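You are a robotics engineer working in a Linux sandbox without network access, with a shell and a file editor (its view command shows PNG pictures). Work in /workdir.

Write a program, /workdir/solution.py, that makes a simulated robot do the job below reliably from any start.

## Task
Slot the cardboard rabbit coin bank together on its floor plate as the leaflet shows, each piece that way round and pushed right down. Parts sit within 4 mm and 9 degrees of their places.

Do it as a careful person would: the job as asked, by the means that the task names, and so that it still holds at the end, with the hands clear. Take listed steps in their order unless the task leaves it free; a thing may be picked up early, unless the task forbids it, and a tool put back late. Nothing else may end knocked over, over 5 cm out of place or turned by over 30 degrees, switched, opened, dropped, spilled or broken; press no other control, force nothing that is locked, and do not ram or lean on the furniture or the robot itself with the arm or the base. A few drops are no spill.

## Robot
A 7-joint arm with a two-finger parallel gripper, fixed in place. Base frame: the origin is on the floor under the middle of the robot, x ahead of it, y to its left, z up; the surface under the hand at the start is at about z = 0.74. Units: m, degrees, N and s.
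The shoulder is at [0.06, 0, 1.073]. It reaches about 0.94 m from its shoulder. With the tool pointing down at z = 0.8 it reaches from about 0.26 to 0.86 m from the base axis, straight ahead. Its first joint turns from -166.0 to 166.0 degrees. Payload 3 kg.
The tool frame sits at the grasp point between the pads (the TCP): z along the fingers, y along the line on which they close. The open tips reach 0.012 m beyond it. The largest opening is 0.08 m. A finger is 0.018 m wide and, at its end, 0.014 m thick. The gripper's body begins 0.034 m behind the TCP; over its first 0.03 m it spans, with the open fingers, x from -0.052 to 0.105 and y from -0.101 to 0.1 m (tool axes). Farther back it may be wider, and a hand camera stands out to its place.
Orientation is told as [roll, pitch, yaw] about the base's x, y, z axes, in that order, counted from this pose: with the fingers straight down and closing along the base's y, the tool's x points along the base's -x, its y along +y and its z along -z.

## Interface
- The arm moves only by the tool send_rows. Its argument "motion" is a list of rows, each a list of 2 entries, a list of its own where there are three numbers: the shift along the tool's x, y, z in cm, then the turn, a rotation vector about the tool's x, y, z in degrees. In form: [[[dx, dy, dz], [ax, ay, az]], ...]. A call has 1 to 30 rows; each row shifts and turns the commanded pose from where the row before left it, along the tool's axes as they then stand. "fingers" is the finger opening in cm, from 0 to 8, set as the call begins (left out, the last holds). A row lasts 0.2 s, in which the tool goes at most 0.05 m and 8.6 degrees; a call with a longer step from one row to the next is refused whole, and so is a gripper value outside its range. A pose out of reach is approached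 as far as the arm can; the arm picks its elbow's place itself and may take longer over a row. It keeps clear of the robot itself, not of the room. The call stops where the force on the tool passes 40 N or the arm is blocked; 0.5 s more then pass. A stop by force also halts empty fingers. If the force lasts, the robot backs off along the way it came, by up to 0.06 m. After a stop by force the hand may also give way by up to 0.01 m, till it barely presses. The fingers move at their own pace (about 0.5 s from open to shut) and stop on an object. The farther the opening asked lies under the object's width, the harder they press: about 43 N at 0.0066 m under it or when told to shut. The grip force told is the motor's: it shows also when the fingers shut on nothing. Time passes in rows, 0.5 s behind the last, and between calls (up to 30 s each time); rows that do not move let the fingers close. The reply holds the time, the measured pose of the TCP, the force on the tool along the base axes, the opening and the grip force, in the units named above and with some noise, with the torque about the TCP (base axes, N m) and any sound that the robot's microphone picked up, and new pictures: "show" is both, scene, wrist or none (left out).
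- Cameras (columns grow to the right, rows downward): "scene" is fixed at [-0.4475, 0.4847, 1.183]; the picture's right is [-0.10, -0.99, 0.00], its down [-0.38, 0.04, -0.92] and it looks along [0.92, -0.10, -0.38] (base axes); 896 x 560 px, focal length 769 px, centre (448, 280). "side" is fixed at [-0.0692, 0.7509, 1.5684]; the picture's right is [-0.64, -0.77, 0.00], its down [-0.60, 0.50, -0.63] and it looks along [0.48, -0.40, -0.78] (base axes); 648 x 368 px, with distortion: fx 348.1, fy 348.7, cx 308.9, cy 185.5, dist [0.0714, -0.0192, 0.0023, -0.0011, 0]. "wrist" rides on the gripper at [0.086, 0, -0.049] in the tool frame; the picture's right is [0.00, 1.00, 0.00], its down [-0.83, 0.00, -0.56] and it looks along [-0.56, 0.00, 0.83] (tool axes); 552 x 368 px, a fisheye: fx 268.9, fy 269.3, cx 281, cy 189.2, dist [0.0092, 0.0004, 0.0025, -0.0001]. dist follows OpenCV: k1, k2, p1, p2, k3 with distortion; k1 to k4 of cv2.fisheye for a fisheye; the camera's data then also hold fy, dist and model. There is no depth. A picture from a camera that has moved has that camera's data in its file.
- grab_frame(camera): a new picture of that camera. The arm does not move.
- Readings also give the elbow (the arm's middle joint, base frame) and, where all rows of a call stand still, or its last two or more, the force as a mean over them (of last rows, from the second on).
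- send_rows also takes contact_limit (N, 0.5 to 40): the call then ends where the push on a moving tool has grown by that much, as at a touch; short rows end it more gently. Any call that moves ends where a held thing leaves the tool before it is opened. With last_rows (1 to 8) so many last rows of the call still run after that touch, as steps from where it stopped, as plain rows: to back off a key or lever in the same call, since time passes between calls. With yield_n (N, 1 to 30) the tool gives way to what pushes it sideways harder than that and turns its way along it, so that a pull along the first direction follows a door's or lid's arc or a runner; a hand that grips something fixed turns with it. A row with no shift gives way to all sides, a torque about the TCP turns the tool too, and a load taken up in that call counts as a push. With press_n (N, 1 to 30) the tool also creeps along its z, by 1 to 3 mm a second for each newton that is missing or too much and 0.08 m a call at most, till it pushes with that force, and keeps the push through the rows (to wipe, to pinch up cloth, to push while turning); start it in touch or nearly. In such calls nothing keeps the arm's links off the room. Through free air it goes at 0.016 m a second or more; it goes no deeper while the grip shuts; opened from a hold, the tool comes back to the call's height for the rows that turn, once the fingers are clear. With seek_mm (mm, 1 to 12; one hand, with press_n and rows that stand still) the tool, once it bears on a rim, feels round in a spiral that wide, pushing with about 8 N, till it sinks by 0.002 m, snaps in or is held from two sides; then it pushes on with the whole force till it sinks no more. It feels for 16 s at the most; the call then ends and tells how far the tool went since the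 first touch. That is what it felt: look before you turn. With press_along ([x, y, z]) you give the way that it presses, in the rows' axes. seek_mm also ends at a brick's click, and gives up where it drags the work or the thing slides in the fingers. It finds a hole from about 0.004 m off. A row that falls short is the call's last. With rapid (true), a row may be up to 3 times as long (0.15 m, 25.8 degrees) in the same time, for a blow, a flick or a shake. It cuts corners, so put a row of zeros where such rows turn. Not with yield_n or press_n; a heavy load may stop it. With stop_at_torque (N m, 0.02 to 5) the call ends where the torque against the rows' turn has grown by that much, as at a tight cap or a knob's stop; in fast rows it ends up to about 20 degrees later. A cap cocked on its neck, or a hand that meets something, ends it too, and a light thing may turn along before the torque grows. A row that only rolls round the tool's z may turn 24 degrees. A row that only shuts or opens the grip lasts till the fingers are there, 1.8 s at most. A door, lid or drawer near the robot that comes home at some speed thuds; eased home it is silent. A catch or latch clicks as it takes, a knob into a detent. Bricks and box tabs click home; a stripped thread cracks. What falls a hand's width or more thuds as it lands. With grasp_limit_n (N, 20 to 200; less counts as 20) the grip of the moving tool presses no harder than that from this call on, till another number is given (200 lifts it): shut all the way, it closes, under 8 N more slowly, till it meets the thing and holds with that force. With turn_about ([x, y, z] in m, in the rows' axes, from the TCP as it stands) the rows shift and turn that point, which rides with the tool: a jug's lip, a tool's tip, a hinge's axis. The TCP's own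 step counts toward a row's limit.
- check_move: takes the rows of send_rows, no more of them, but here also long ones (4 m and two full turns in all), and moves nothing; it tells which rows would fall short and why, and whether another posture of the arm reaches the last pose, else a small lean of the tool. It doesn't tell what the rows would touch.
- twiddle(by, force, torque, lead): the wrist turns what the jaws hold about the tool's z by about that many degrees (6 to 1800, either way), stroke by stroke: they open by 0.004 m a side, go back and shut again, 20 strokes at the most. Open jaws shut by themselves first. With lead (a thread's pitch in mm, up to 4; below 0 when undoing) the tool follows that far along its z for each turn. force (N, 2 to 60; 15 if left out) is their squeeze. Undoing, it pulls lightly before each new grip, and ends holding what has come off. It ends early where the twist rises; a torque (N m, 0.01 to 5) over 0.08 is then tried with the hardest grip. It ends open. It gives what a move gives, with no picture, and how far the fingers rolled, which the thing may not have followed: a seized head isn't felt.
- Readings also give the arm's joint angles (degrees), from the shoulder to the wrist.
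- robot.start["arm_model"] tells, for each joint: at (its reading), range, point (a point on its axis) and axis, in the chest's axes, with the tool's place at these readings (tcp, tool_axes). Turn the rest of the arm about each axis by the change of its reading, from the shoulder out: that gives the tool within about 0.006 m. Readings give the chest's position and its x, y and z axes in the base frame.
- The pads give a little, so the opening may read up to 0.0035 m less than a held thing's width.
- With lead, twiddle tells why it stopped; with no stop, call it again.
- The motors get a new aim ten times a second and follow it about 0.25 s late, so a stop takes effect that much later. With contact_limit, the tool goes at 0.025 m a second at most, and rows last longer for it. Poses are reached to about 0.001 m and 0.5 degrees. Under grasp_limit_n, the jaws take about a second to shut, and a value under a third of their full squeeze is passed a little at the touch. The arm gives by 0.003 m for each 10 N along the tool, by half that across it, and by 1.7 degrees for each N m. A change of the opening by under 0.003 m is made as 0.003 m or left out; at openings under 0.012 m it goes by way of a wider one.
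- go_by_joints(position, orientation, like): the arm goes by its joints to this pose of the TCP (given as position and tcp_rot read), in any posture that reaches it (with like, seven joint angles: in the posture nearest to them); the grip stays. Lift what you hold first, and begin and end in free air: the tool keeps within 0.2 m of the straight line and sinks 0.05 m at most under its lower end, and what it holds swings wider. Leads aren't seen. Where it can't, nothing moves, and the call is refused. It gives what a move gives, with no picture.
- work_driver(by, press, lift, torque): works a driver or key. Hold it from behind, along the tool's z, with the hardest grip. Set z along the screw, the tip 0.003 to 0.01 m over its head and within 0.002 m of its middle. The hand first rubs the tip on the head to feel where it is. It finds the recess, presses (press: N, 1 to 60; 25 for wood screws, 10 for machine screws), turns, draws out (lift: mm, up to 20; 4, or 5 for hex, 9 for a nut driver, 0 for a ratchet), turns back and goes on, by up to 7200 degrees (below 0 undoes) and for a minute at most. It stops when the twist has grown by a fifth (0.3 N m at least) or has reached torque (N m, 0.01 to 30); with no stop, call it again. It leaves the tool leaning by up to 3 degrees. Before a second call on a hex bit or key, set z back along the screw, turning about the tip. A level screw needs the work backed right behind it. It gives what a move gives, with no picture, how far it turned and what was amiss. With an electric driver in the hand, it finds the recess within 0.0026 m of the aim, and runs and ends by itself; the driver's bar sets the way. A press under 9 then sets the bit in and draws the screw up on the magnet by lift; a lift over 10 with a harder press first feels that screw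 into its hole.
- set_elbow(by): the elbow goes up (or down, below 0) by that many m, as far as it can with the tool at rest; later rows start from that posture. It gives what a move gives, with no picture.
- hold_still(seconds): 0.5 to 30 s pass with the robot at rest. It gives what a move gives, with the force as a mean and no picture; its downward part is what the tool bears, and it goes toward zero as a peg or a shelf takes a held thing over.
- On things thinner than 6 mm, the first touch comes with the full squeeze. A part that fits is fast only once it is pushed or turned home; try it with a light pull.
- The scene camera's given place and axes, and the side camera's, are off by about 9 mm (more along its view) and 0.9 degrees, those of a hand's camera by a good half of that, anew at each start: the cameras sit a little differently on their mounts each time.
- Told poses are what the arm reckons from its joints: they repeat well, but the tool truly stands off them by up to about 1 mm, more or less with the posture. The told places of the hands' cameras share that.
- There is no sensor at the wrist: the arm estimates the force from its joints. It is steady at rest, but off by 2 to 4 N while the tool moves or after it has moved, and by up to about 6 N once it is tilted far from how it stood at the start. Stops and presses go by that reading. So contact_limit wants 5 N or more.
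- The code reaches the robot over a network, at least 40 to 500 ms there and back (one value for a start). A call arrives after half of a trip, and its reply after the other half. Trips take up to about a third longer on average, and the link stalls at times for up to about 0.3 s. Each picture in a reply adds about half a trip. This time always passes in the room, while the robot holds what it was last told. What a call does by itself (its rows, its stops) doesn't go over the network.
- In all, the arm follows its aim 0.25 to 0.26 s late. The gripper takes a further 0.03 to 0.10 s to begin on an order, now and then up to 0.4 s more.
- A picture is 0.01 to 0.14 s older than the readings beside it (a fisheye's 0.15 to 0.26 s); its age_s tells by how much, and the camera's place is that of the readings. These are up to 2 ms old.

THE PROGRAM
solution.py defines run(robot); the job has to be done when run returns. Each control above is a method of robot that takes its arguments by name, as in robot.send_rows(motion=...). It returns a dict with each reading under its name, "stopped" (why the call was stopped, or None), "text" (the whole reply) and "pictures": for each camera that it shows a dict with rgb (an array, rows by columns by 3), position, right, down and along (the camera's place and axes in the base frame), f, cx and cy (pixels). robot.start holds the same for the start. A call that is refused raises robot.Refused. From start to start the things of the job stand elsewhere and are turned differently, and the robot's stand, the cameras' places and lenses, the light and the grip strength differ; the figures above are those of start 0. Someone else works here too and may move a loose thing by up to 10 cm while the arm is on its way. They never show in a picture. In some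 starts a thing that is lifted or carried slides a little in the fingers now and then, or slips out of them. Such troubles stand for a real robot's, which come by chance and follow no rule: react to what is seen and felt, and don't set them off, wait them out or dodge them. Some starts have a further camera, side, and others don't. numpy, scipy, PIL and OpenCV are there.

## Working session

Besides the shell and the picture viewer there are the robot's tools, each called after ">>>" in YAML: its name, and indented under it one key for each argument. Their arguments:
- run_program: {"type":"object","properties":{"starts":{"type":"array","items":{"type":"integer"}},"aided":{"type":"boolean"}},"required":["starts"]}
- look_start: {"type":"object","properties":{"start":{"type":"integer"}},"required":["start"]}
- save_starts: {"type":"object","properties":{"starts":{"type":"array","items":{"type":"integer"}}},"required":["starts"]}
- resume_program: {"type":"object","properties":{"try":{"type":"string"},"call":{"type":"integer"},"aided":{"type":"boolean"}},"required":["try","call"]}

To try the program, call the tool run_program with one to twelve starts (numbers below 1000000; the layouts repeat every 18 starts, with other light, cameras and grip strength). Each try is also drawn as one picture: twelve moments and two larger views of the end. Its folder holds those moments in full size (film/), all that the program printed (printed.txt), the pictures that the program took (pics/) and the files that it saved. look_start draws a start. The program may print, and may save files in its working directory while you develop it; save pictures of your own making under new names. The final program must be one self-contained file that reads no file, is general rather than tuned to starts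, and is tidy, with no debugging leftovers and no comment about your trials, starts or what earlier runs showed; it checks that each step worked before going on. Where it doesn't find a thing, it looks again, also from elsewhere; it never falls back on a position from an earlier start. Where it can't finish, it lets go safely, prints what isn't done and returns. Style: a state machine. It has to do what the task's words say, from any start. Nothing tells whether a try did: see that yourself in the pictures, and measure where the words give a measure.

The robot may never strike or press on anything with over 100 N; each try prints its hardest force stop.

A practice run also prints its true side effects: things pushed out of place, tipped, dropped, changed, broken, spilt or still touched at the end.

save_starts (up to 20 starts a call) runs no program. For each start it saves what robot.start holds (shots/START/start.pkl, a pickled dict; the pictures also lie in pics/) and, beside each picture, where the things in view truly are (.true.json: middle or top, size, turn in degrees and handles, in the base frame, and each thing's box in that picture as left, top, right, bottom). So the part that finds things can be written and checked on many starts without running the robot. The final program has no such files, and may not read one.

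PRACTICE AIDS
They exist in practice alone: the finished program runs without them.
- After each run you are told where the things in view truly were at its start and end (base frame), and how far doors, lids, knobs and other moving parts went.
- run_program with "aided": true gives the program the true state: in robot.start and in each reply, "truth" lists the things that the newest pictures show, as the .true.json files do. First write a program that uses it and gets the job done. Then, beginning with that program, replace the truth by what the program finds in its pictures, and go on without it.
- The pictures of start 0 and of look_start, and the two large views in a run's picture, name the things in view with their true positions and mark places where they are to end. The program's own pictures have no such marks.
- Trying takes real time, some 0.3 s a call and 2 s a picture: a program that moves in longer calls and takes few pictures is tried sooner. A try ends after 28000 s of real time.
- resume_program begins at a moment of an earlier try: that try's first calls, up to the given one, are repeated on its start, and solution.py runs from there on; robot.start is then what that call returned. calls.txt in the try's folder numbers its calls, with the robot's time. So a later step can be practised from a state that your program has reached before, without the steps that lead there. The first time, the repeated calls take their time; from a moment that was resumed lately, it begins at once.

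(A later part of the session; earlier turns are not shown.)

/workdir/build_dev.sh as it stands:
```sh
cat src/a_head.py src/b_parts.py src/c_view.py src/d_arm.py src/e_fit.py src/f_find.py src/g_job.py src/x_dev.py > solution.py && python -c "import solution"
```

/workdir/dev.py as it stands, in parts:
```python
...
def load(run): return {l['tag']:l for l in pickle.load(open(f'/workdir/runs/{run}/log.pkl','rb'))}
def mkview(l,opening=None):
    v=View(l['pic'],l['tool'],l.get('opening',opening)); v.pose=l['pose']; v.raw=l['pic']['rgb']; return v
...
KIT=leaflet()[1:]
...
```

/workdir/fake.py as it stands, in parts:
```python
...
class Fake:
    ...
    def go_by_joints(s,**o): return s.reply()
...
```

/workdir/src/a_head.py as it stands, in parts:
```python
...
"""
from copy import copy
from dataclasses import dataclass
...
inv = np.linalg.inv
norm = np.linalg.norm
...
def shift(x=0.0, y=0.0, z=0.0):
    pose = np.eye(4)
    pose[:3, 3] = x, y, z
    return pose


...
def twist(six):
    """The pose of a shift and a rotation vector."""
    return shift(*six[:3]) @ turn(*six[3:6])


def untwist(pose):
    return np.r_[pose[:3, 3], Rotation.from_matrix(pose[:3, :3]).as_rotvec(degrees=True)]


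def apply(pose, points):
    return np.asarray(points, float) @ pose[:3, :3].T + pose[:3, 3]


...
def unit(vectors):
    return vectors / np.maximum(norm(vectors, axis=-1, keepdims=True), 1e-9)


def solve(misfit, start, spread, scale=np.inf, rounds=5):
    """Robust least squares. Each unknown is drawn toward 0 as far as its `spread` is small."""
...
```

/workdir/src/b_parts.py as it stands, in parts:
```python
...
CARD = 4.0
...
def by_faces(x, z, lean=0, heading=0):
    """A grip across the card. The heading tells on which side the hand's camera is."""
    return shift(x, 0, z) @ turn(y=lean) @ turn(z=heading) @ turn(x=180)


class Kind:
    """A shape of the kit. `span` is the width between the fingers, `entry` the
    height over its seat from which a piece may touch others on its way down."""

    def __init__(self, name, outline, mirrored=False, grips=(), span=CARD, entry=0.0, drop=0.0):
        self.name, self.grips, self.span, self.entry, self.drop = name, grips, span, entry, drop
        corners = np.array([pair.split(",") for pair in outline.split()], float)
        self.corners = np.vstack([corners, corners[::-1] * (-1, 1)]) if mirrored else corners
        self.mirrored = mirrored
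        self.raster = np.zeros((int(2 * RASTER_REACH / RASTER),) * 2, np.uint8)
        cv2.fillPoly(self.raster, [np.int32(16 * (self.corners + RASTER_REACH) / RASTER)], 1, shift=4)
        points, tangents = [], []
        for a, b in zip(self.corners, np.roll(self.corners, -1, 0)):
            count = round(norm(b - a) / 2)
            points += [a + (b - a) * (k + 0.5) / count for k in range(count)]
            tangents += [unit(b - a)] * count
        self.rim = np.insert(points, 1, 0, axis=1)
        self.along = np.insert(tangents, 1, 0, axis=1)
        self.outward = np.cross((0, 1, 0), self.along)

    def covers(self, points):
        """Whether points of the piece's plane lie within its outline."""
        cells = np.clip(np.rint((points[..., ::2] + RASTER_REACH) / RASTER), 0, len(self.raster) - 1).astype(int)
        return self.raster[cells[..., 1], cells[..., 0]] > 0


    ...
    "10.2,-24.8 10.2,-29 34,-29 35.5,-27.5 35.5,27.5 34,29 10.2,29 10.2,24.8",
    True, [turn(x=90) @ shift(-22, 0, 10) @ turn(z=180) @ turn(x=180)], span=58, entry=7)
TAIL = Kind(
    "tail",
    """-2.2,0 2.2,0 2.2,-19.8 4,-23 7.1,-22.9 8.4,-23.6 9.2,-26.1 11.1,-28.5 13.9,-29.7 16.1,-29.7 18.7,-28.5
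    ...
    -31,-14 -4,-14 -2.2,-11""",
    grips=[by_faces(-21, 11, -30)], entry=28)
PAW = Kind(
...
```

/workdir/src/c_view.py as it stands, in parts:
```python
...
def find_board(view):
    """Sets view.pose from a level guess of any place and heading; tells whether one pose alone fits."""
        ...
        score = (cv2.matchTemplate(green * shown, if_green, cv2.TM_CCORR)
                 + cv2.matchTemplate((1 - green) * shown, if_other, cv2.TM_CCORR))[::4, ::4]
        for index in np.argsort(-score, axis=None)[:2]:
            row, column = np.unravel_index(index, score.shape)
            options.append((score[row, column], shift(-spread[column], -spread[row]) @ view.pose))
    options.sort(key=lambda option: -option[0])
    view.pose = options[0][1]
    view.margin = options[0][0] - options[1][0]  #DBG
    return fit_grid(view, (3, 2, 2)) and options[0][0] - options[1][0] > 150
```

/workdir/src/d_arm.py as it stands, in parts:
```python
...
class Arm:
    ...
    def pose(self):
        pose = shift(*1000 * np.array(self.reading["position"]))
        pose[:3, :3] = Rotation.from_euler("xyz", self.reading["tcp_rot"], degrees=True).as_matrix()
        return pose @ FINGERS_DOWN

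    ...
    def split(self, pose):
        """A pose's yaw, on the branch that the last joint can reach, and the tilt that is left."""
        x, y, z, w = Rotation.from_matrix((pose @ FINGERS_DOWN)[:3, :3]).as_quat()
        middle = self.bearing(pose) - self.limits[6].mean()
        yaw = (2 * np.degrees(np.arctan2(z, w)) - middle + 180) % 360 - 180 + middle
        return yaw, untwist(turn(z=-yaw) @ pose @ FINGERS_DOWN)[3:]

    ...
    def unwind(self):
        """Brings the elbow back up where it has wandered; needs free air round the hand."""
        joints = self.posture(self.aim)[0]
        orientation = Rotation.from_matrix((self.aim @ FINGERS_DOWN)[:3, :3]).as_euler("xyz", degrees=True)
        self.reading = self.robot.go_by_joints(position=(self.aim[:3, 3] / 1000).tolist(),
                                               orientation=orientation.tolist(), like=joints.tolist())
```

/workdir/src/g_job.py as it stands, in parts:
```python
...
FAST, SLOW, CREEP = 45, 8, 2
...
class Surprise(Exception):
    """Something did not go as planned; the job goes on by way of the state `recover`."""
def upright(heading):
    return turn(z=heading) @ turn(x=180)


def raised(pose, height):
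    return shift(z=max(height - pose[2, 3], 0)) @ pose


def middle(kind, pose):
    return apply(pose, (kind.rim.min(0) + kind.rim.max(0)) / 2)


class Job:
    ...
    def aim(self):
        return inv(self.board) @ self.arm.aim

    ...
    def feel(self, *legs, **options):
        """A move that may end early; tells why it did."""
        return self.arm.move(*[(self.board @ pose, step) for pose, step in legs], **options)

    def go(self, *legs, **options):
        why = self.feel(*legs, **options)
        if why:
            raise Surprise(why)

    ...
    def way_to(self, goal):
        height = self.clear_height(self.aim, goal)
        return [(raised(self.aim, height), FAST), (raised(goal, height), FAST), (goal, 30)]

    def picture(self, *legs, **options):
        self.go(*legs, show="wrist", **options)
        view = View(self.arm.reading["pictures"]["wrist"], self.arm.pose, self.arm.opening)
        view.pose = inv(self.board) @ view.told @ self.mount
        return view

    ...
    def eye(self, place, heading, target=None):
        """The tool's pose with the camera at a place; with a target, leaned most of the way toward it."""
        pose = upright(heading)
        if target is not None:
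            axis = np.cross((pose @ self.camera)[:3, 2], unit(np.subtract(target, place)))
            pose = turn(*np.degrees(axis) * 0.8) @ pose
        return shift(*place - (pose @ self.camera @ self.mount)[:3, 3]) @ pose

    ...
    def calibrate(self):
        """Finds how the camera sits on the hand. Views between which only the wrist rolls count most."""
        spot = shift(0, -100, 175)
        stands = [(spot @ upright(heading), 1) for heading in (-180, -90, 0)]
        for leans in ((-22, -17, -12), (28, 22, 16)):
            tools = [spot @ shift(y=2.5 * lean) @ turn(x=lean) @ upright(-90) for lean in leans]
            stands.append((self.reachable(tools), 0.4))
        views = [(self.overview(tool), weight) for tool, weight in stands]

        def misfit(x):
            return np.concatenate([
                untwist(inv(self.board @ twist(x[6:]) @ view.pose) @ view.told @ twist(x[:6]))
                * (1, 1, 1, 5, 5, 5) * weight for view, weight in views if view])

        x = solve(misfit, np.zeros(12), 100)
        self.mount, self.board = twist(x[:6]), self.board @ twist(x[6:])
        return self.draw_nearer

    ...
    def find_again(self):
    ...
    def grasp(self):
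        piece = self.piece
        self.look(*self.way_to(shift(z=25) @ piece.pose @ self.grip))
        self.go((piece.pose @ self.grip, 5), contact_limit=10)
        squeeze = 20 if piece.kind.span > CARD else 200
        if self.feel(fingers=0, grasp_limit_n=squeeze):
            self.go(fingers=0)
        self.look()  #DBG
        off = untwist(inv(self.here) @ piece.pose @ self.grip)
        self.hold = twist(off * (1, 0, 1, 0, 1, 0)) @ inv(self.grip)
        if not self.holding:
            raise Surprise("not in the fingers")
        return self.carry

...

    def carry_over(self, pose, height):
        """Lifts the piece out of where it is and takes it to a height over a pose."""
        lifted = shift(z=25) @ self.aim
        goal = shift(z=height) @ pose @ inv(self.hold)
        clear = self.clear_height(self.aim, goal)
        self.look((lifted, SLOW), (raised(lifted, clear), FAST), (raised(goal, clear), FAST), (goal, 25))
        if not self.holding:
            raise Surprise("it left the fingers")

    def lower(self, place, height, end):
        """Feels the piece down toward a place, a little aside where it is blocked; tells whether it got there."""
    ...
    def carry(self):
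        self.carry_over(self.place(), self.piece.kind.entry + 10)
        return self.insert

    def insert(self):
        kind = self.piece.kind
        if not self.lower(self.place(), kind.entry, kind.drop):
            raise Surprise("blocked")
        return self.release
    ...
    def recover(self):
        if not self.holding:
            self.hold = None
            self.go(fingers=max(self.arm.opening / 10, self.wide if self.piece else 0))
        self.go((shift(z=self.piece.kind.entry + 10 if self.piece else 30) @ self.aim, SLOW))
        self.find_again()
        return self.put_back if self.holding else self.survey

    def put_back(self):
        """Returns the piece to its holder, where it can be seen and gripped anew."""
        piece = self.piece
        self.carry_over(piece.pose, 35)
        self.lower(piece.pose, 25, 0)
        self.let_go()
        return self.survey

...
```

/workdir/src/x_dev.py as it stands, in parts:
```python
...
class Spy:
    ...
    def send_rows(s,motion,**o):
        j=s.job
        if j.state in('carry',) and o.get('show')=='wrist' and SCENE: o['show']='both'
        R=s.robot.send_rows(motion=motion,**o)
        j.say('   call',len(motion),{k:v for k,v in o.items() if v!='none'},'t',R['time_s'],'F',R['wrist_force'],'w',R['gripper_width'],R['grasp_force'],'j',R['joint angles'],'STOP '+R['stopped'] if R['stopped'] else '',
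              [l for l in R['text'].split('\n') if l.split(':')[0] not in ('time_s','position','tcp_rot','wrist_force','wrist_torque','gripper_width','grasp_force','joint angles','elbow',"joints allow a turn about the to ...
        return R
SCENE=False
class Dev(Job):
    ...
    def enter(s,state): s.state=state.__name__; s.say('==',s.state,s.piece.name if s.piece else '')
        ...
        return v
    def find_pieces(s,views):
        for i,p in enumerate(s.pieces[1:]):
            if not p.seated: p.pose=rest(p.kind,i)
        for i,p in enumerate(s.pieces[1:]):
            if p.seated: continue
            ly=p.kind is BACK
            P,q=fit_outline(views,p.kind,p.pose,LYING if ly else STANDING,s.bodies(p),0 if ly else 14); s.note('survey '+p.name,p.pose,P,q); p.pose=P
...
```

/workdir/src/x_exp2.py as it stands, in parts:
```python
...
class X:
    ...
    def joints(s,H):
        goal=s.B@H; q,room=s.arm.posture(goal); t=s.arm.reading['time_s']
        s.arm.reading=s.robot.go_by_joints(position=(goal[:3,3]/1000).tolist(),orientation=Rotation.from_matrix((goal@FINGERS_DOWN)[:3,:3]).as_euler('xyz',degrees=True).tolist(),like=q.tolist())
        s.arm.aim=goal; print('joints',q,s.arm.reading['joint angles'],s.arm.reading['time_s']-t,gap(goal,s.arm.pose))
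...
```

```bash
cd /workdir && python - <<'E'
def sub(p,a,b):
    s=open(p).read(); assert a in s,(p,a); open(p,'w').write(s.replace(a,b,1))
B='src/b_parts.py'; G='src/g_job.py'
sub(B,'''    height over its seat from which a piece may touch others on its way down."""

    def __init__(self, name, outline, mirrored=False, grips=(), span=CARD, entry=0.0, drop=0.0):
        self.name, self.grips, self.span, self.entry, self.drop = name, grips, span, entry, drop
''','''    height over its seat from which a piece may touch others on its way down.
    `way` leads to there, as shifts and turns from the seat along the board's axes."""

    def __init__(self, name, outline, mirrored=False, grips=(), span=CARD, entry=0.0, way=None, drop=0.0):
        self.name, self.grips, self.span, self.entry, self.drop = name, grips, span, entry, drop
        self.way = way or [(0, 0, entry + 10, 0, 0, 0)]
''')
sub(B,'''span=58, entry=7)''','''span=58,
    way=[(0, 0, 58, 0, 20, 0), (0, 0, 22, 0, 20, 0), (0, -1.5, 20, 0, 0, 0), (0, -1.5, 16, -7, 0, 0),
         (0, -1.5, 6, -7, 0, 0), (0, 0.8, 6, -7, 0, 0), (0, 0.8, 3, 0, 0, 0)])''')
sub(B,'by_faces(-21, 11, -30)','by_faces(-21, 12.5, -30)')
sub('src/c_view.py','options[0][0] - options[1][0] > 150','options[0][0] - options[1][0] > 30')
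sub('src/d_arm.py','''        self.reading = self.robot.go_by_joints(position=(self.aim[:3, 3] / 1000).tolist(),
                                               orientation=orientation.tolist(), like=joints.tolist())''','''        with suppress(self.robot.Refused):
            self.reading = self.robot.go_by_joints(position=(self.aim[:3, 3] / 1000).tolist(),
                                                   orientation=orientation.tolist(), like=joints.tolist())''')
sub('src/a_head.py','from copy import copy','from contextlib import suppress\nfrom copy import copy')
sub(G,'''        x = solve(misfit, np.zeros(12), 100)
''','''        if not all(view for view, _ in views):
            raise Surprise("the board is not in sight")
        x = solve(misfit, np.zeros(12), 100)
        if abs(misfit(x)).max() > 2:
            raise Surprise("the views disagree")
''')
sub(G,'for view, weight in views if view])','for view, weight in views])')
sub(G,'''        if self.feel(fingers=0, grasp_limit_n=squeeze):
            self.go(fingers=0)
''','''        self.go(fingers=0, grasp_limit_n=squeeze)
''')
sub(G,'''    def carry_over(self, pose, height):
        """Lifts the piece out of where it is and takes it to a height over a pose."""
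        lifted = shift(z=25) @ self.aim
        goal = shift(z=height) @ pose @ inv(self.hold)
''','''    def carry_to(self, pose):
        """Lifts the piece out of where it is and takes it to a pose."""
        lifted = shift(z=25) @ self.aim
        goal = pose @ inv(self.hold)
''')
sub(G,'''        self.carry_over(self.place(), self.piece.kind.entry + 10)
        return self.insert

    def insert(self):
        kind = self.piece.kind
        if not self.lower(self.place(), kind.entry, kind.drop):
''','''        self.carry_to(displaced(self.place(), self.piece.kind.way[0]))
        return self.insert

    def insert(self):
        kind, place = self.piece.kind, self.place()
        if kind.way[1:]:
            self.go(*[(displaced(place, six) @ inv(self.hold), 4) for six in kind.way[1:]], contact_limit=14)
        if not self.lower(place, kind.entry, kind.drop):
''')
sub(G,'''def middle(kind, pose):''','''def displaced(pose, six):
    """A pose shifted, and turned about its own origin, along the board's axes."""
    return shift(*pose[:3, 3]) @ twist(six) @ shift(*-pose[:3, 3]) @ pose


def middle(kind, pose):''')
sub(G,'self.piece.kind.entry + 10 if self.piece else 30','self.piece.kind.way[0][2] if self.piece else 30')
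sub(G,'self.carry_over(piece.pose, 35)','self.carry_to(shift(z=35) @ piece.pose)')
sub(G,'''    def put_back(self):''','''    def showing_pose(self):
        """Where the piece is held to face the scene camera, with bare board behind it."""
        spot = np.array([0, -150, 0.0])
        toward = unit((apply(inv(self.board), 1000 * np.array(self.robot.start["pictures"]["scene"]["position"])) - spot) * (1, 1, 0))
        tool = upright(np.degrees(np.arctan(toward[1] / toward[0])) - 90)
        rim = apply(tool @ self.hold, self.piece.kind.rim)
        return shift(*spot + 50 * toward - (*rim.mean(0)[:2], rim[:, 2].min() - 25)) @ tool @ self.hold

    def put_back(self):''')
X='src/x_dev.py'
sub(X,"if j.state in('carry',) and o.get('show')=='wrist' and SCENE: o['show']='both'","if j.state in('shown',) and o.get('show')=='wrist': o['show']='both'")
sub(X,"    def find_pieces(s,views):","""    def carry(s):
        s.state='shown'; s.carry_to(s.showing_pose()); s.state='carry'
        return super().carry()
    def survey(s):
        r=super().survey(); s.state='shown'; s.picture(); s.state='survey'; return r
    def run(s):
        state=s.locate
        while state:
            s.enter(state)
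            try: state=state()
            except Surprise as e:
                print(f"{state.__name__}, {s.piece.name if s.piece else 'board'}: {str(e)[:60]}"); s.setbacks+=1
                state=s.recover if s.setbacks<=2 else None
                if s.piece and s.hold is not None and not s.holding or s.state=='inspect':
                    s.state='drop'; s.hold=None; s.go((raised(s.aim,200),FAST),fingers=8); s.find_again()
                    try: s.survey()
                    except Surprise: pass
                    s.state='top'
                    for x in (-260,-130,0,130,260): s.picture(*s.way_to(s.eye((x,-60,290),-90,(x,-50,0))))
                    return
    def find_pieces(s,views):""")
E
sh build_dev.sh && python fake.py 0 3 11 16 1 2>&1 | tail
```

```text
0 t 667 pics 111 drawn 0 {}
3 t 704 pics 111 drawn 0 {}
11 t 708 pics 115 drawn 0 {}
16 t 689 pics 111 drawn 0 {}
1 t 650 pics 111 drawn 0 {}
```

>>> run_program:
  starts: [2,3,5,7,8,10,11,12,13,14,16,17]
  aided: true

```text
start 2: the simulator could not run this start; take another

start 3: the program ran to its end; ended at 700 s after 255 calls; force stops 0; side effects: none; picture: runs/010_start3/film.png
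truly, at the start (base frame, m): rabbit flank middle [0.341, 0.597, 0.789], turned -45.0 degrees; rabbit flank middle [0.238, 0.699, 0.789], turned -45.0 degrees; rabbit chest middle [0.599, 0.339, 0.804], turned -45.0 degrees; rabbit rump middle [0.698, 0.24, 0.797], turned -45.0 degrees; hind foot middle [0.185, 0.413, 0.763], turned -45.0 degrees; hind foot middle [0.115, 0.484, 0.763], turned -45.0 degrees; rabbit tail middle [0.242, 0.469, 0.771], turned -45.0 degrees; front paw middle [0.412, 0.187, 0.768], turned -45.0 degrees; front paw middle [0.475, 0.123, 0.768], turned -45.0 degrees; rabbit carrot middle [0.15, 0.561, 0.763], turned -45.0 degrees; rabbit muzzle middle [0.288, 0.537, 0.788], turned -45.0 degrees; rabbit face middle [0.199, 0.625, 0.783], turned -45.0 degrees; whisker piece middle [0.56, 0.151, 0.765], turned -45.0 degrees; rabbit ear middle [0.542, 0.282, 0.793], turned -45.0 degrees; rabbit ear middle [0.602, 0.222, 0.793], turned -45.0 degrees; slotted rabbit back middle [0.472, 0.24, 0.759], turned -45.0 degrees
truly, at the end (base frame, m): rabbit flank middle [0.435, 0.427, 0.788], turned -45.0 degrees; rabbit flank middle [0.397, 0.389, 0.788], turned -45.0 degrees; rabbit chest middle [0.385, 0.439, 0.81], turned -135.0 degrees; rabbit rump middle [0.439, 0.385, 0.803], turned -135.0 degrees; hind foot middle [0.411, 0.487, 0.769], turned -45.0 degrees; hind foot middle [0.337, 0.414, 0.769], turned -46.0 degrees; rabbit tail middle [0.45, 0.374, 0.83], turned -45.0 degrees; front paw middle [0.4, 0.476, 0.802], turned -45.0 degrees; front paw middle [0.348, 0.424, 0.802], turned -45.0 degrees; rabbit carrot middle [0.367, 0.456, 0.812], turned 45.0 degrees; rabbit muzzle middle [0.372, 0.454, 0.85], turned -48.0 degrees; rabbit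 face middle [0.375, 0.45, 0.871], turned -137.0 degrees; whisker piece middle [0.358, 0.47, 0.854], turned -139.0 degrees; rabbit ear middle [0.391, 0.458, 0.915], turned -43.0 degrees; rabbit ear middle [0.367, 0.436, 0.915], turned -45.0 degrees; slotted rabbit back middle [0.412, 0.413, 0.823], turned 135.0 degrees
E [-1.9 -0.6  9.6  0.5 -0.1 -0.2] drawn 0.0 probes 0

start 5: the program crashed; ended at 537 s after 177 calls; force stops 1, the hardest at 40 N; side effects: none; picture: runs/010_start5/film.png
truly, at the start (base frame, m): rabbit flank middle [0.412, 0.738, 0.789], turned -45.0 degrees; rabbit flank middle [0.309, 0.841, 0.789], turned -45.0 degrees; rabbit chest middle [0.67, 0.48, 0.804], turned -45.0 degrees; rabbit rump middle [0.769, 0.381, 0.797], turned -45.0 degrees; hind foot middle [0.256, 0.554, 0.763], turned -45.0 degrees; hind foot middle [0.185, 0.625, 0.763], turned -45.0 degrees; rabbit tail middle [0.313, 0.611, 0.771], turned -45.0 degrees; front paw middle [0.482, 0.328, 0.768], turned -45.0 degrees; front paw middle [0.546, 0.264, 0.768], turned -45.0 degrees; rabbit carrot middle [0.221, 0.703, 0.763], turned -45.0 degrees; rabbit muzzle middle [0.358, 0.678, 0.788], turned -45.0 degrees; rabbit face middle [0.27, 0.767, 0.783], turned -45.0 degrees; whisker piece middle [0.631, 0.293, 0.765], turned -45.0 degrees; rabbit ear middle [0.613, 0.424, 0.793], turned -45.0 degrees; rabbit ear middle [0.673, 0.364, 0.793], turned -45.0 degrees; slotted rabbit back middle [0.542, 0.381, 0.759], turned -45.0 degrees
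truly, at the end (base frame, m): rabbit flank middle [0.473, 0.539, 0.788], turned -45.0 degrees; rabbit flank middle [0.435, 0.501, 0.788], turned -45.0 degrees; rabbit chest middle [0.423, 0.551, 0.81], turned -134.0 degrees; rabbit rump middle [0.477, 0.497, 0.803], turned -135.0 degrees; hind foot middle [0.448, 0.599, 0.769], turned -43.0 degrees; hind foot middle [0.376, 0.525, 0.769], turned -45.0 degrees; rabbit tail middle [0.488, 0.486, 0.829], turned -45.0 degrees; front paw middle [0.438, 0.588, 0.802], turned -44.0 degrees; front paw middle [0.387, 0.536, 0.802], turned -45.0 degrees; rabbit carrot middle [0.188, 0.672, 0.763], turned -45.0 degrees; rabbit muzzle middle [0.326, 0.648, 0.788], turned -45.0 degrees; rabbit face middle [0.237, 0.736, 0.783], turned -45.0 degrees; whisker piece middle [0.599, 0.264, 0.765], turned -45.0 degrees; rabbit ear middle [0.58, 0.394, 0.793], turned -45.0 degrees; rabbit ear middle [0.641, 0.334, 0.793], turned -45.0 degrees; slotted rabbit back middle [0.45, 0.524, 0.823], turned 135.0 degrees
grasp, near foot: stopped in row 1: the force on the tool passed its limit at 
inspect, carrot: not where it was
E [-1.   2.6  4.8 -0.7  0.2  0.3] drawn 41.0 probes 1
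Traceback (most recent call last):
  File "solution.py", line 1074, in run
    try: state=state()
               ~~~~~^^
  File "solution.py", line 888, in inspect
    raise Surprise("not where it was")
<run_path>.Surprise: not where it was

During handling of the above exception, another exception occurred:

Traceback (most recent call last):
  File "solution.py", line 1094, in run
    try: x.run()
         ~~~~~^^
  File "solution.py", line 1083, in run
    for x in (-260,-130,0,130,260): s.picture(*s.way_to(s.eye((x,-60,290),-90,(x,-50,0))))
                                    ~~~~~~~~~^^^^^^^^^^^^^^^^^^^^^^^^^^^^^^^^^^^^^^^^^^^^^
  File "solution.py", line 1060, in picture
    v=super().picture(*a,**o); R=s.arm.reading
  File "solution.py", line 743, in picture
    self.go(*legs, show="wrist", **options)
    ~~~~~~~^^^^^^^^^^^^^^^^^^^^^^^^^^^^^^^^
  File "solution.py", line 722, in go
    raise Surprise(why)
<run_path>.Surprise: out of reach

start 7: the program ran to its end; ended at 449 s after 162 calls; force stops 0; side effects: none; picture: runs/010_start7/film.png
truly, at the start (base frame, m): rabbit flank middle [0.447, 0.632, 0.789], turned -45.0 degrees; rabbit flank middle [0.344, 0.735, 0.789], turned -45.0 degrees; rabbit chest middle [0.705, 0.374, 0.804], turned -45.0 degrees; rabbit rump middle [0.804, 0.275, 0.797], turned -45.0 degrees; hind foot middle [0.291, 0.448, 0.763], turned -45.0 degrees; hind foot middle [0.221, 0.519, 0.763], turned -45.0 degrees; rabbit tail middle [0.348, 0.505, 0.771], turned -45.0 degrees; front paw middle [0.518, 0.222, 0.768], turned -45.0 degrees; front paw middle [0.581, 0.158, 0.768], turned -45.0 degrees; rabbit carrot middle [0.256, 0.597, 0.763], turned -45.0 degrees; rabbit muzzle middle [0.394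, 0.572, 0.788], turned -45.0 degrees; rabbit face middle [0.305, 0.66, 0.783], turned -45.0 degrees; whisker piece middle [0.666, 0.187, 0.765], turned -45.0 degrees; rabbit ear middle [0.648, 0.318, 0.793], turned -45.0 degrees; rabbit ear middle [0.708, 0.258, 0.793], turned -45.0 degrees; slotted rabbit back middle [0.578, 0.275, 0.759], turned -45.0 degrees
truly, at the end (base frame, m): rabbit flank middle [0.541, 0.464, 0.788], turned -45.0 degrees; rabbit flank middle [0.503, 0.425, 0.788], turned -45.0 degrees; rabbit chest middle [0.491, 0.476, 0.81], turned -135.0 degrees; rabbit rump middle [0.544, 0.422, 0.803], turned -135.0 degrees; hind foot middle [0.517, 0.524, 0.769], turned -45.0 degrees; hind foot middle [0.443, 0.45, 0.769], turned -45.0 degrees; rabbit tail middle [0.556, 0.41, 0.83], turned -45.0 degrees; front paw middle [0.507, 0.513, 0.802], turned -45.0 degrees; front paw middle [0.454, 0.461, 0.802], turned -45.0 degrees; rabbit carrot middle [0.256, 0.597, 0.763], turned -45.0 degrees; rabbit muzzle middle [0.394, 0.572, 0.788], turned -45.0 degrees; rabbit face middle [0.305, 0.661, 0.783], turned -45.0 degrees; whisker piece middle [0.666, 0.187, 0.765], turned -45.0 degrees; rabbit ear middle [0.648, 0.318, 0.793], turned -45.0 degrees; rabbit ear middle [0.708, 0.258, 0.793], turned -45.0 degrees; slotted rabbit back middle [0.518, 0.449, 0.823], turned 135.0 degrees
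inspect, carrot: not where it was
E [-2.1  2.4 -3.4 -0.2 -0.3 -0.6] drawn 0.0 probes 0

start 8: the program ran to its end; ended at 286 s after 111 calls; force stops 0; side effects: none; picture: runs/010_start8/film.png
truly, at the start (base frame, m): rabbit flank middle [0.412, 0.667, 0.789], turned -45.0 degrees; rabbit flank middle [0.309, 0.77, 0.789], turned -45.0 degrees; rabbit chest middle [0.67, 0.409, 0.804], turned -45.0 degrees; rabbit rump middle [0.769, 0.31, 0.797], turned -45.0 degrees; hind foot middle [0.256, 0.484, 0.763], turned -45.0 degrees; hind foot middle [0.185, 0.554, 0.763], turned -45.0 degrees; rabbit tail middle [0.313, 0.54, 0.771], turned -45.0 degrees; front paw middle [0.482, 0.257, 0.768], turned -45.0 degrees; front paw middle [0.546, 0.194, 0.768], turned -45.0 degrees; rabbit carrot middle [0.221, 0.632, 0.763], turned -45.0 degrees; rabbit muzzle middle [0.358, 0.608, 0.788], turned -45.0 degrees; rabbit face middle [0.27, 0.696, 0.783], turned -45.0 degrees; whisker piece middle [0.631, 0.222, 0.765], turned -45.0 degrees; rabbit ear middle [0.613, 0.353, 0.793], turned -45.0 degrees; rabbit ear middle [0.673, 0.293, 0.793], turned -45.0 degrees; slotted rabbit back middle [0.542, 0.31, 0.759], turned -45.0 degrees
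truly, at the end (base frame, m): rabbit flank middle [0.505, 0.499, 0.788], turned -45.0 degrees; rabbit flank middle [0.467, 0.461, 0.788], turned -45.0 degrees; rabbit chest middle [0.455, 0.511, 0.81], turned -135.0 degrees; rabbit rump middle [0.806, 0.348, 0.754], turned -45.0 degrees; hind foot middle [0.256, 0.484, 0.763], turned -45.0 degrees; hind foot middle [0.185, 0.554, 0.763], turned -45.0 degrees; rabbit tail middle [0.313, 0.54, 0.771], turned -45.0 degrees; front paw middle [0.482, 0.257, 0.768], turned -45.0 degrees; front paw middle [0.546, 0.194, 0.768], turned -45.0 degrees; rabbit carrot middle [0.221, 0.632, 0.763], turned -45.0 degrees; rabbit muzzle middle [0.358, 0.608, 0.788], turned -45.0 degrees; rabbit face middle [0.27, 0.696, 0.783], turned -45.0 degrees; whisker piece middle [0.631, 0.222, 0.765], turned -45.0 degrees; rabbit ear middle [0.613, 0.353, 0.793], turned -45.0 degrees; rabbit ear middle [0.673, 0.293, 0.793], turned -45.0 degrees; slotted rabbit back middle [0.542, 0.31, 0.759], turned -45.0 degrees
insert, rump: blocked
inspect, rump: not where it was
E [-2.4  1.7  0.  -0.2  0.2 -0.2] drawn 0.0 probes 12

start 10: the program ran to its end; ended at 506 s after 165 calls; force stops 0; side effects: none; picture: runs/010_start10/film.png
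truly, at the start (base frame, m): rabbit flank middle [0.376, 0.632, 0.789], turned -45.0 degrees; rabbit flank middle [0.274, 0.735, 0.789], turned -45.0 degrees; rabbit chest middle [0.634, 0.374, 0.804], turned -45.0 degrees; rabbit rump middle [0.733, 0.275, 0.797], turned -45.0 degrees; hind foot middle [0.221, 0.448, 0.763], turned -45.0 degrees; hind foot middle [0.15, 0.519, 0.763], turned -45.0 degrees; rabbit tail middle [0.277, 0.505, 0.771], turned -45.0 degrees; front paw middle [0.447, 0.222, 0.768], turned -45.0 degrees; front paw middle [0.511, 0.158, 0.768], turned -45.0 degrees; rabbit carrot middle [0.185, 0.597, 0.763], turned -45.0 degrees; rabbit muzzle middle [0.323, 0.572, 0.788], turned -45.0 degrees; rabbit face middle [0.235, 0.66, 0.783], turned -45.0 degrees; whisker piece middle [0.595, 0.187, 0.765], turned -45.0 degrees; rabbit ear middle [0.578, 0.318, 0.793], turned -45.0 degrees; rabbit ear middle [0.638, 0.257, 0.793], turned -45.0 degrees; slotted rabbit back middle [0.507, 0.275, 0.759], turned -45.0 degrees
truly, at the end (base frame, m): rabbit flank middle [0.471, 0.463, 0.788], turned -45.0 degrees; rabbit flank middle [0.433, 0.425, 0.788], turned -46.0 degrees; rabbit chest middle [0.421, 0.476, 0.81], turned -135.0 degrees; rabbit rump middle [0.475, 0.421, 0.803], turned -135.0 degrees; hind foot middle [0.447, 0.524, 0.769], turned -43.0 degrees; hind foot middle [0.374, 0.45, 0.769], turned -44.0 degrees; rabbit tail middle [0.486, 0.41, 0.83], turned -45.0 degrees; front paw middle [0.436, 0.513, 0.802], turned -45.0 degrees; front paw middle [0.385, 0.46, 0.802], turned -45.0 degrees; rabbit carrot middle [0.185, 0.597, 0.763], turned -45.0 degrees; rabbit muzzle middle [0.323, 0.572, 0.788], turned -45.0 degrees; rabbit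 face middle [0.235, 0.66, 0.783], turned -45.0 degrees; whisker piece middle [0.596, 0.187, 0.765], turned -45.0 degrees; rabbit ear middle [0.578, 0.318, 0.793], turned -45.0 degrees; rabbit ear middle [0.638, 0.258, 0.793], turned -45.0 degrees; slotted rabbit back middle [0.448, 0.448, 0.823], turned 135.0 degrees
inspect, carrot: not where it was
E [ 0.5  0.3 -0.7 -0.2 -0.2 -0.1] drawn 0.0 probes 0

start 11: the program ran to its end; ended at 57 s after 23 calls; force stops 0; side effects: none; picture: runs/010_start11/film.png
truly, at the start (base frame, m): rabbit flank middle [0.412, 0.738, 0.789], turned -45.0 degrees; rabbit flank middle [0.309, 0.841, 0.789], turned -45.0 degrees; rabbit chest middle [0.67, 0.48, 0.804], turned -45.0 degrees; rabbit rump middle [0.769, 0.381, 0.797], turned -45.0 degrees; hind foot middle [0.256, 0.554, 0.763], turned -45.0 degrees; hind foot middle [0.185, 0.625, 0.763], turned -45.0 degrees; rabbit tail middle [0.313, 0.611, 0.771], turned -45.0 degrees; front paw middle [0.482, 0.328, 0.768], turned -45.0 degrees; front paw middle [0.546, 0.264, 0.768], turned -45.0 degrees; rabbit carrot middle [0.221, 0.703, 0.763], turned -45.0 degrees; rabbit muzzle middle [0.358, 0.678, 0.788], turned -45.0 degrees; rabbit face middle [0.27, 0.767, 0.783], turned -45.0 degrees; whisker piece middle [0.631, 0.293, 0.765], turned -45.0 degrees; rabbit ear middle [0.613, 0.424, 0.793], turned -45.0 degrees; rabbit ear middle [0.673, 0.364, 0.793], turned -45.0 degrees; slotted rabbit back middle [0.542, 0.381, 0.759], turned -45.0 degrees
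truly, at the end (base frame, m): rabbit flank middle [0.412, 0.738, 0.789], turned -45.0 degrees; rabbit flank middle [0.309, 0.841, 0.789], turned -45.0 degrees; rabbit chest middle [0.67, 0.48, 0.804], turned -45.0 degrees; rabbit rump middle [0.769, 0.381, 0.797], turned -45.0 degrees; hind foot middle [0.256, 0.554, 0.763], turned -45.0 degrees; hind foot middle [0.185, 0.625, 0.763], turned -45.0 degrees; rabbit tail middle [0.313, 0.611, 0.771], turned -45.0 degrees; front paw middle [0.482, 0.328, 0.768], turned -45.0 degrees; front paw middle [0.546, 0.264, 0.768], turned -45.0 degrees; rabbit carrot middle [0.221, 0.703, 0.763], turned -45.0 degrees; rabbit muzzle middle [0.358, 0.678, 0.788], turned -45.0 degrees; rabbit face middle [0.27, 0.767, 0.783], turned -45.0 degrees; whisker piece middle [0.631, 0.293, 0.765], turned -45.0 degrees; rabbit ear middle [0.613, 0.424, 0.793], turned -45.0 degrees; rabbit ear middle [0.673, 0.364, 0.793], turned -45.0 degrees; slotted rabbit back middle [0.542, 0.381, 0.759], turned -45.0 degrees
calibrate, board: the views disagree
survey, board: the board is not where it was
survey, board: the board is not where it was
E [0. 0. 0. 0. 0. 0.] drawn 0.0 probes 0

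start 12: the program ran to its end; ended at 678 s after 231 calls; force stops 0; side effects: none; picture: runs/010_start12/film.png
truly, at the start (base frame, m): rabbit flank middle [0.412, 0.597, 0.789], turned -45.0 degrees; rabbit flank middle [0.309, 0.699, 0.789], turned -45.0 degrees; rabbit chest middle [0.67, 0.339, 0.804], turned -45.0 degrees; rabbit rump middle [0.769, 0.24, 0.797], turned -45.0 degrees; hind foot middle [0.256, 0.413, 0.763], turned -45.0 degrees; hind foot middle [0.185, 0.484, 0.763], turned -45.0 degrees; rabbit tail middle [0.313, 0.469, 0.771], turned -45.0 degrees; front paw middle [0.482, 0.187, 0.768], turned -45.0 degrees; front paw middle [0.546, 0.123, 0.768], turned -45.0 degrees; rabbit carrot middle [0.221, 0.561, 0.763], turned -45.0 degrees; rabbit muzzle middle [0.358, 0.537, 0.788], turned -45.0 degrees; rabbit face middle [0.27, 0.625, 0.783], turned -45.0 degrees; whisker piece middle [0.631, 0.151, 0.765], turned -45.0 degrees; rabbit ear middle [0.613, 0.282, 0.793], turned -45.0 degrees; rabbit ear middle [0.673, 0.222, 0.793], turned -45.0 degrees; slotted rabbit back middle [0.542, 0.24, 0.759], turned -45.0 degrees
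truly, at the end (base frame, m): rabbit flank middle [0.506, 0.427, 0.788], turned -45.0 degrees; rabbit flank middle [0.468, 0.389, 0.788], turned -45.0 degrees; rabbit chest middle [0.456, 0.439, 0.81], turned -135.0 degrees; rabbit rump middle [0.51, 0.385, 0.803], turned -135.0 degrees; hind foot middle [0.482, 0.486, 0.769], turned -45.0 degrees; hind foot middle [0.409, 0.413, 0.769], turned -45.0 degrees; rabbit tail middle [0.521, 0.373, 0.829], turned -45.0 degrees; front paw middle [0.472, 0.476, 0.802], turned -45.0 degrees; front paw middle [0.419, 0.424, 0.802], turned -45.0 degrees; rabbit carrot middle [0.438, 0.456, 0.812], turned 45.0 degrees; rabbit muzzle middle [0.443, 0.454, 0.849], turned -48.0 degrees; rabbit face middle [0.445, 0.45, 0.87], turned -135.0 degrees; whisker piece middle [0.429, 0.47, 0.854], turned -138.0 degrees; rabbit ear middle [0.46, 0.457, 0.916], turned -45.0 degrees; rabbit ear middle [0.437, 0.434, 0.915], turned -45.0 degrees; slotted rabbit back middle [0.483, 0.412, 0.823], turned 135.0 degrees
E [  2.9  -0.3 -10.1   0.1  -0.4   0.2] drawn 0.0 probes 0

start 13: the program ran to its end; ended at 606 s after 234 calls; force stops 0; side effects: none; picture: runs/010_start13/film.png
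truly, at the start (base frame, m): rabbit flank middle [0.376, 0.632, 0.789], turned -45.0 degrees; rabbit flank middle [0.274, 0.735, 0.789], turned -45.0 degrees; rabbit chest middle [0.634, 0.374, 0.804], turned -45.0 degrees; rabbit rump middle [0.733, 0.275, 0.797], turned -45.0 degrees; hind foot middle [0.221, 0.448, 0.763], turned -45.0 degrees; hind foot middle [0.15, 0.519, 0.763], turned -45.0 degrees; rabbit tail middle [0.277, 0.505, 0.771], turned -45.0 degrees; front paw middle [0.447, 0.222, 0.768], turned -45.0 degrees; front paw middle [0.511, 0.158, 0.768], turned -45.0 degrees; rabbit carrot middle [0.185, 0.597, 0.763], turned -45.0 degrees; rabbit muzzle middle [0.323, 0.572, 0.788], turned -45.0 degrees; rabbit face middle [0.235, 0.66, 0.783], turned -45.0 degrees; whisker piece middle [0.595, 0.187, 0.765], turned -45.0 degrees; rabbit ear middle [0.578, 0.318, 0.793], turned -45.0 degrees; rabbit ear middle [0.638, 0.258, 0.793], turned -45.0 degrees; slotted rabbit back middle [0.507, 0.275, 0.759], turned -45.0 degrees
truly, at the end (base frame, m): rabbit flank middle [0.47, 0.463, 0.788], turned -46.0 degrees; rabbit flank middle [0.432, 0.425, 0.788], turned -46.0 degrees; rabbit chest middle [0.42, 0.475, 0.81], turned -135.0 degrees; rabbit rump middle [0.474, 0.421, 0.803], turned -135.0 degrees; hind foot middle [0.221, 0.448, 0.763], turned -45.0 degrees; hind foot middle [0.15, 0.519, 0.763], turned -45.0 degrees; rabbit tail middle [0.266, 0.549, 0.749], turned 51.0 degrees; front paw middle [0.447, 0.222, 0.768], turned -45.0 degrees; front paw middle [0.511, 0.158, 0.768], turned -45.0 degrees; rabbit carrot middle [0.185, 0.597, 0.763], turned -45.0 degrees; rabbit muzzle middle [0.323, 0.572, 0.788], turned -45.0 degrees; rabbit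 face middle [0.235, 0.66, 0.783], turned -45.0 degrees; whisker piece middle [0.595, 0.187, 0.765], turned -45.0 degrees; rabbit ear middle [0.578, 0.318, 0.793], turned -45.0 degrees; rabbit ear middle [0.638, 0.257, 0.793], turned -45.0 degrees; slotted rabbit back middle [0.447, 0.448, 0.823], turned 135.0 degrees
insert, near flank: blocked
insert, near flank: blocked
insert, tail: blocked
inspect, tail: not where it was
E [-1.1  5.1 -9.1 -0.6 -0.6 -0.2] drawn 0.0 probes 37

start 14: the program crashed; ended at 19 s after 6 calls; force stops 0; side effects: none; picture: runs/010_start14/film.png
truly, at the start (base frame, m): rabbit flank middle [0.447, 0.632, 0.789], turned -45.0 degrees; rabbit flank middle [0.344, 0.735, 0.789], turned -45.0 degrees; rabbit chest middle [0.705, 0.374, 0.804], turned -45.0 degrees; rabbit rump middle [0.804, 0.275, 0.797], turned -45.0 degrees; hind foot middle [0.291, 0.448, 0.763], turned -45.0 degrees; hind foot middle [0.221, 0.519, 0.763], turned -45.0 degrees; rabbit tail middle [0.348, 0.505, 0.771], turned -45.0 degrees; front paw middle [0.518, 0.222, 0.768], turned -45.0 degrees; front paw middle [0.581, 0.158, 0.768], turned -45.0 degrees; rabbit carrot middle [0.256, 0.597, 0.763], turned -45.0 degrees; rabbit muzzle middle [0.394, 0.572, 0.788], turned -45.0 degrees; rabbit face middle [0.305, 0.66, 0.783], turned -45.0 degrees; whisker piece middle [0.666, 0.187, 0.765], turned -45.0 degrees; rabbit ear middle [0.648, 0.318, 0.793], turned -45.0 degrees; rabbit ear middle [0.708, 0.258, 0.793], turned -45.0 degrees; slotted rabbit back middle [0.578, 0.275, 0.759], turned -45.0 degrees
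truly, at the end (base frame, m): rabbit flank middle [0.447, 0.632, 0.789], turned -45.0 degrees; rabbit flank middle [0.344, 0.735, 0.789], turned -45.0 degrees; rabbit chest middle [0.705, 0.374, 0.804], turned -45.0 degrees; rabbit rump middle [0.804, 0.275, 0.797], turned -45.0 degrees; hind foot middle [0.291, 0.448, 0.763], turned -45.0 degrees; hind foot middle [0.221, 0.519, 0.763], turned -45.0 degrees; rabbit tail middle [0.348, 0.505, 0.771], turned -45.0 degrees; front paw middle [0.518, 0.222, 0.768], turned -45.0 degrees; front paw middle [0.581, 0.158, 0.768], turned -45.0 degrees; rabbit carrot middle [0.256, 0.597, 0.763], turned -45.0 degrees; rabbit muzzle middle [0.394, 0.572, 0.788], turned -45.0 degrees; rabbit face middle [0.305, 0.66, 0.783], turned -45.0 degrees; whisker piece middle [0.666, 0.187, 0.765], turned -45.0 degrees; rabbit ear middle [0.648, 0.318, 0.793], turned -45.0 degrees; rabbit ear middle [0.708, 0.258, 0.793], turned -45.0 degrees; slotted rabbit back middle [0.578, 0.275, 0.759], turned -45.0 degrees
calibrate, board: the views disagree
E [0. 0. 0. 0. 0. 0.] drawn 0.0 probes 0
Traceback (most recent call last):
  File "solution.py", line 1094, in run
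    try: x.run()
         ~~~~~^^
  File "solution.py", line 1074, in run
    try: state=state()
               ~~~~~^^
  File "solution.py", line 1005, in recover
    self.go(fingers=max(self.arm.opening / 10, self.wide if self.piece else 0))
    ~~~~~~~^^^^^^^^^^^^^^^^^^^^^^^^^^^^^^^^^^^^^^^^^^^^^^^^^^^^^^^^^^^^^^^^^^^^
  File "solution.py", line 720, in go
    why = self.feel(*legs, **options)
  File "solution.py", line 717, in feel
    return self.arm.move(*[(self.board @ pose, step) for pose, step in legs], **options)
           ~~~~~~~~~~~~~^^^^^^^^^^^^^^^^^^^^^^^^^^^^^^^^^^^^^^^^^^^^^^^^^^^^^^^^^^^^^^^^
  File "solution.py", line 507, in move
    self.reading = self.robot.send_rows(motion=call, show=show if call is calls[-1] else "none", **options)
                   ~~~~~~~~~~~~~~~~~~~~^^^^^^^^^^^^^^^^^^^^^^^^^^^^^^^^^^^^^^^^^^^^^^^^^^^^^^^^^^^^^^^^^^^^
  File "solution.py", line 1047, in send_rows
    R=s.robot.send_rows(motion=motion,**o)
Refused: 8.010000000000002 is not a number from 0 to 8

start 16: the program ran to its end; ended at 766 s after 249 calls; force stops 0; side effects: none; picture: runs/010_start16/film.png
truly, at the start (base frame, m): rabbit flank middle [0.376, 0.703, 0.789], turned -45.0 degrees; rabbit flank middle [0.274, 0.805, 0.789], turned -45.0 degrees; rabbit chest middle [0.634, 0.445, 0.804], turned -45.0 degrees; rabbit rump middle [0.733, 0.346, 0.797], turned -45.0 degrees; hind foot middle [0.221, 0.519, 0.763], turned -45.0 degrees; hind foot middle [0.15, 0.59, 0.763], turned -45.0 degrees; rabbit tail middle [0.277, 0.575, 0.771], turned -45.0 degrees; front paw middle [0.447, 0.293, 0.768], turned -45.0 degrees; front paw middle [0.511, 0.229, 0.768], turned -45.0 degrees; rabbit carrot middle [0.185, 0.667,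 0.763], turned -45.0 degrees; rabbit muzzle middle [0.323, 0.643, 0.788], turned -45.0 degrees; rabbit face middle [0.235, 0.731, 0.783], turned -45.0 degrees; whisker piece middle [0.595, 0.257, 0.765], turned -45.0 degrees; rabbit ear middle [0.578, 0.388, 0.793], turned -45.0 degrees; rabbit ear middle [0.638, 0.328, 0.793], turned -45.0 degrees; slotted rabbit back middle [0.507, 0.346, 0.759], turned -45.0 degrees
truly, at the end (base frame, m): rabbit flank middle [0.47, 0.533, 0.788], turned -45.0 degrees; rabbit flank middle [0.432, 0.495, 0.788], turned -45.0 degrees; rabbit chest middle [0.42, 0.545, 0.81], turned -135.0 degrees; rabbit rump middle [0.474, 0.491, 0.803], turned -135.0 degrees; hind foot middle [0.446, 0.592, 0.769], turned -44.0 degrees; hind foot middle [0.372, 0.52, 0.769], turned -45.0 degrees; rabbit tail middle [0.485, 0.48, 0.829], turned -45.0 degrees; front paw middle [0.436, 0.582, 0.802], turned -45.0 degrees; front paw middle [0.383, 0.53, 0.802], turned -45.0 degrees; rabbit carrot middle [0.402, 0.562, 0.812], turned 45.0 degrees; rabbit muzzle middle [0.407, 0.56, 0.849], turned -49.0 degrees; rabbit face middle [0.41, 0.556, 0.87], turned -135.0 degrees; whisker piece middle [0.393, 0.576, 0.854], turned -137.0 degrees; rabbit ear middle [0.424, 0.563, 0.916], turned -44.0 degrees; rabbit ear middle [0.401, 0.54, 0.915], turned -45.0 degrees; slotted rabbit back middle [0.447, 0.518, 0.823], turned 135.0 degrees
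E [-1.2  0.   8.   0.2 -0.1  0.3] drawn 0.0 probes 0

start 17: the simulator could not run this start; take another
```

```bash
cd /workdir && cat > t_slip.py <<'E'
from dev import *
import sys
for run in sys.argv[1:]:
    L=pickle.load(open(f'/workdir/runs/{run}/log.pkl','rb'))
    prev=None
    for l in L:
        i=int(l['tag'].split()[0]); st=l['tag'].split()[1]
        if i<0 or not l['truth']: continue
        def held(l):
            c=[(norm(1000*np.array(t['centre'])-l['tool'][:3,3]),t) for t in l['truth'] if 'centre' in t]
            return min(c,key=lambda a:a[0])[1] if c else None
        if st.startswith('grasp') and l['opening']<KIT[i].kind.span+2: prev=l; continue
        if prev is not None and l['hold'] is not None:
            name=held(prev)['name']
            def get(l):
                c=[t for t in l['truth'] if t['name']==name]
                if not c: return None
                t=min(c,key=lambda t:norm(1000*np.array(t['centre'])-l['tool'][:3,3])); return apply(inv(l['tool']),1000*np.array(t['centre'])),t
            a,b=get(prev),get(l)
            if b is None: continue
            if norm(b[0]-a[0])>1.9: print(run,'%-14s %-16s'%(l['tag'],name),'in tool',a[0].round(1),'slip',(b[0]-a[0]).round(1),'tilt',a[1].get('tilt'),b[1].get('tilt'))
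E
python t_slip.py 010_start{3,5,7,8,10,12,13,16}; python - <<'E'
from dev import *
for run in ('010_start11','010_start14'):
  L=pickle.load(open(f'runs/{run}/log.pkl','rb'))
  for l in L[:5]:
        v=mkview(l); P=v.pose; v.pose=l['pred']; ok=find_board(v); print(run,l['tag'],ok,round(v.margin),v.note,untwist(v.told@inv(v.pose)).round(1))
E
```

```text
010_start3 14 shown0      rabbit ear       in tool [-4. -1. 35.] slip [ 0.5  2.2 -0.5] tilt 14 1
010_start7 2 carry0       rabbit chest     in tool [ 1.3  1.1 49.1] slip [-0.2 -2.2  0.5] tilt 0 0
010_start7 4 shown0       slotted rabbit back in tool [-23.3  -1.    9.7] slip [1.6 0.7 0.7] tilt 1 1
010_start7 4 carry0       slotted rabbit back in tool [-23.3  -1.    9.7] slip [ 1.5  1.3 -0.3] tilt 1 20
010_start7 9 shown0       front paw        in tool [16.3  1.4 12.4] slip [-0.4 -1.9  0.6] tilt 0 0
010_start8 3 shown0       rabbit rump      in tool [ 0.6 -0.2 43.7] slip [-1.4 -0.   3.7] tilt 0 0
010_start8 3 carry0       rabbit rump      in tool [ 0.6 -0.2 43.7] slip [-0.7  0.3  3.5] tilt 0 0
010_start8 3 recover0     rabbit rump      in tool [ 0.6 -0.2 43.7] slip [-0.4 -0.1  4.4] tilt 0 0
010_start8 3 put_back0    rabbit rump      in tool [ 0.6 -0.2 43.7] slip [-0.9 -0.1  3.9] tilt 0 0
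010_start13 1 carry0       rabbit flank     in tool [ 5.4 -0.5 35. ] slip [0.  0.1 4.8] tilt 0 0
010_start13 1 recover0     rabbit flank     in tool [ 5.4 -0.5 35. ] slip [-0.8  0.4  4.3] tilt 0 1
010_start13 1 put_back0    rabbit flank     in tool [ 5.4 -0.5 35. ] slip [0.2 0.4 3.8] tilt 0 0
010_start13 1 shown2       rabbit flank     in tool [ 5.8 -0.2 35.2] slip [-0.5 -0.6  3.8] tilt 1 0
010_start13 1 carry1       rabbit flank     in tool [ 5.8 -0.2 35.2] slip [ 0.4 -0.1  4. ] tilt 1 0
010_start13 1 recover1     rabbit flank     in tool [ 5.8 -0.2 35.2] slip [-0.1  0.4  4.1] tilt 1 0
010_start13 1 put_back1    rabbit flank     in tool [ 5.8 -0.2 35.2] slip [ 0.5 -0.6  4.2] tilt 1 0
010_start13 5 carry0       rabbit tail      in tool [-1.   0.5 22.2] slip [-0.4 -0.4  4.5] tilt 2 1
010_start13 5 recover0     rabbit tail      in tool [-1.   0.5 22.2] slip [-0.3 -0.4  5. ] tilt 2 29
010_start13 5 put_back0    rabbit tail      in tool [-1.   0.5 22.2] slip [-1.9 -0.2  7.6] tilt 2 4
010_start16 4 carry0       slotted rabbit back in tool [-23.    0.2   9.7] slip [ 1.5 -1.   0.5] tilt 1 20
010_start11 -1 calibrate0 True 89 (574, 581, 0.09) [476.8 556.8 743.7   0.2   0.2 -45.1]
010_start11 -1 calibrate1 True 413 (1002, 1044, 0.11) [479.9 549.3 743.2  -0.1   0.2 -45.1]
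010_start11 -1 calibrate2 True 168 (594, 600, 0.12) [473.5 566.6 743.6  -0.1  -0.1 -45.2]
010_start11 -1 calibrate3 True 724 (938, 953, 0.13) [479.7 548.7 745.3   0.    0.1 -45.1]
010_start11 -1 calibrate4 True 185 (303, 321, 0.1) [481.2 550.9 741.6  -0.    0.2 -45. ]
010_start14 -1 calibrate0 True 158 (579, 585, 0.1) [531.7 442.  739.9   0.5   0.4 -44.5]
010_start14 -1 calibrate1 True 316 (1007, 1017, 0.09) [509.9 449.2 738.8  -0.3   0.3 -44.5]
010_start14 -1 calibrate2 True 37 (590, 593, 0.09) [501.9 455.7 739.1  -0.2  -0.4 -44.6]
010_start14 -1 calibrate3 True 554 (910, 930, 0.12) [507.6 448.2 740.5  -0.1   0.4 -44.5]
010_start14 -1 calibrate4 True 163 (290, 308, 0.12) [513.  451.2 738.6  -0.5   0.1 -44.5]
```

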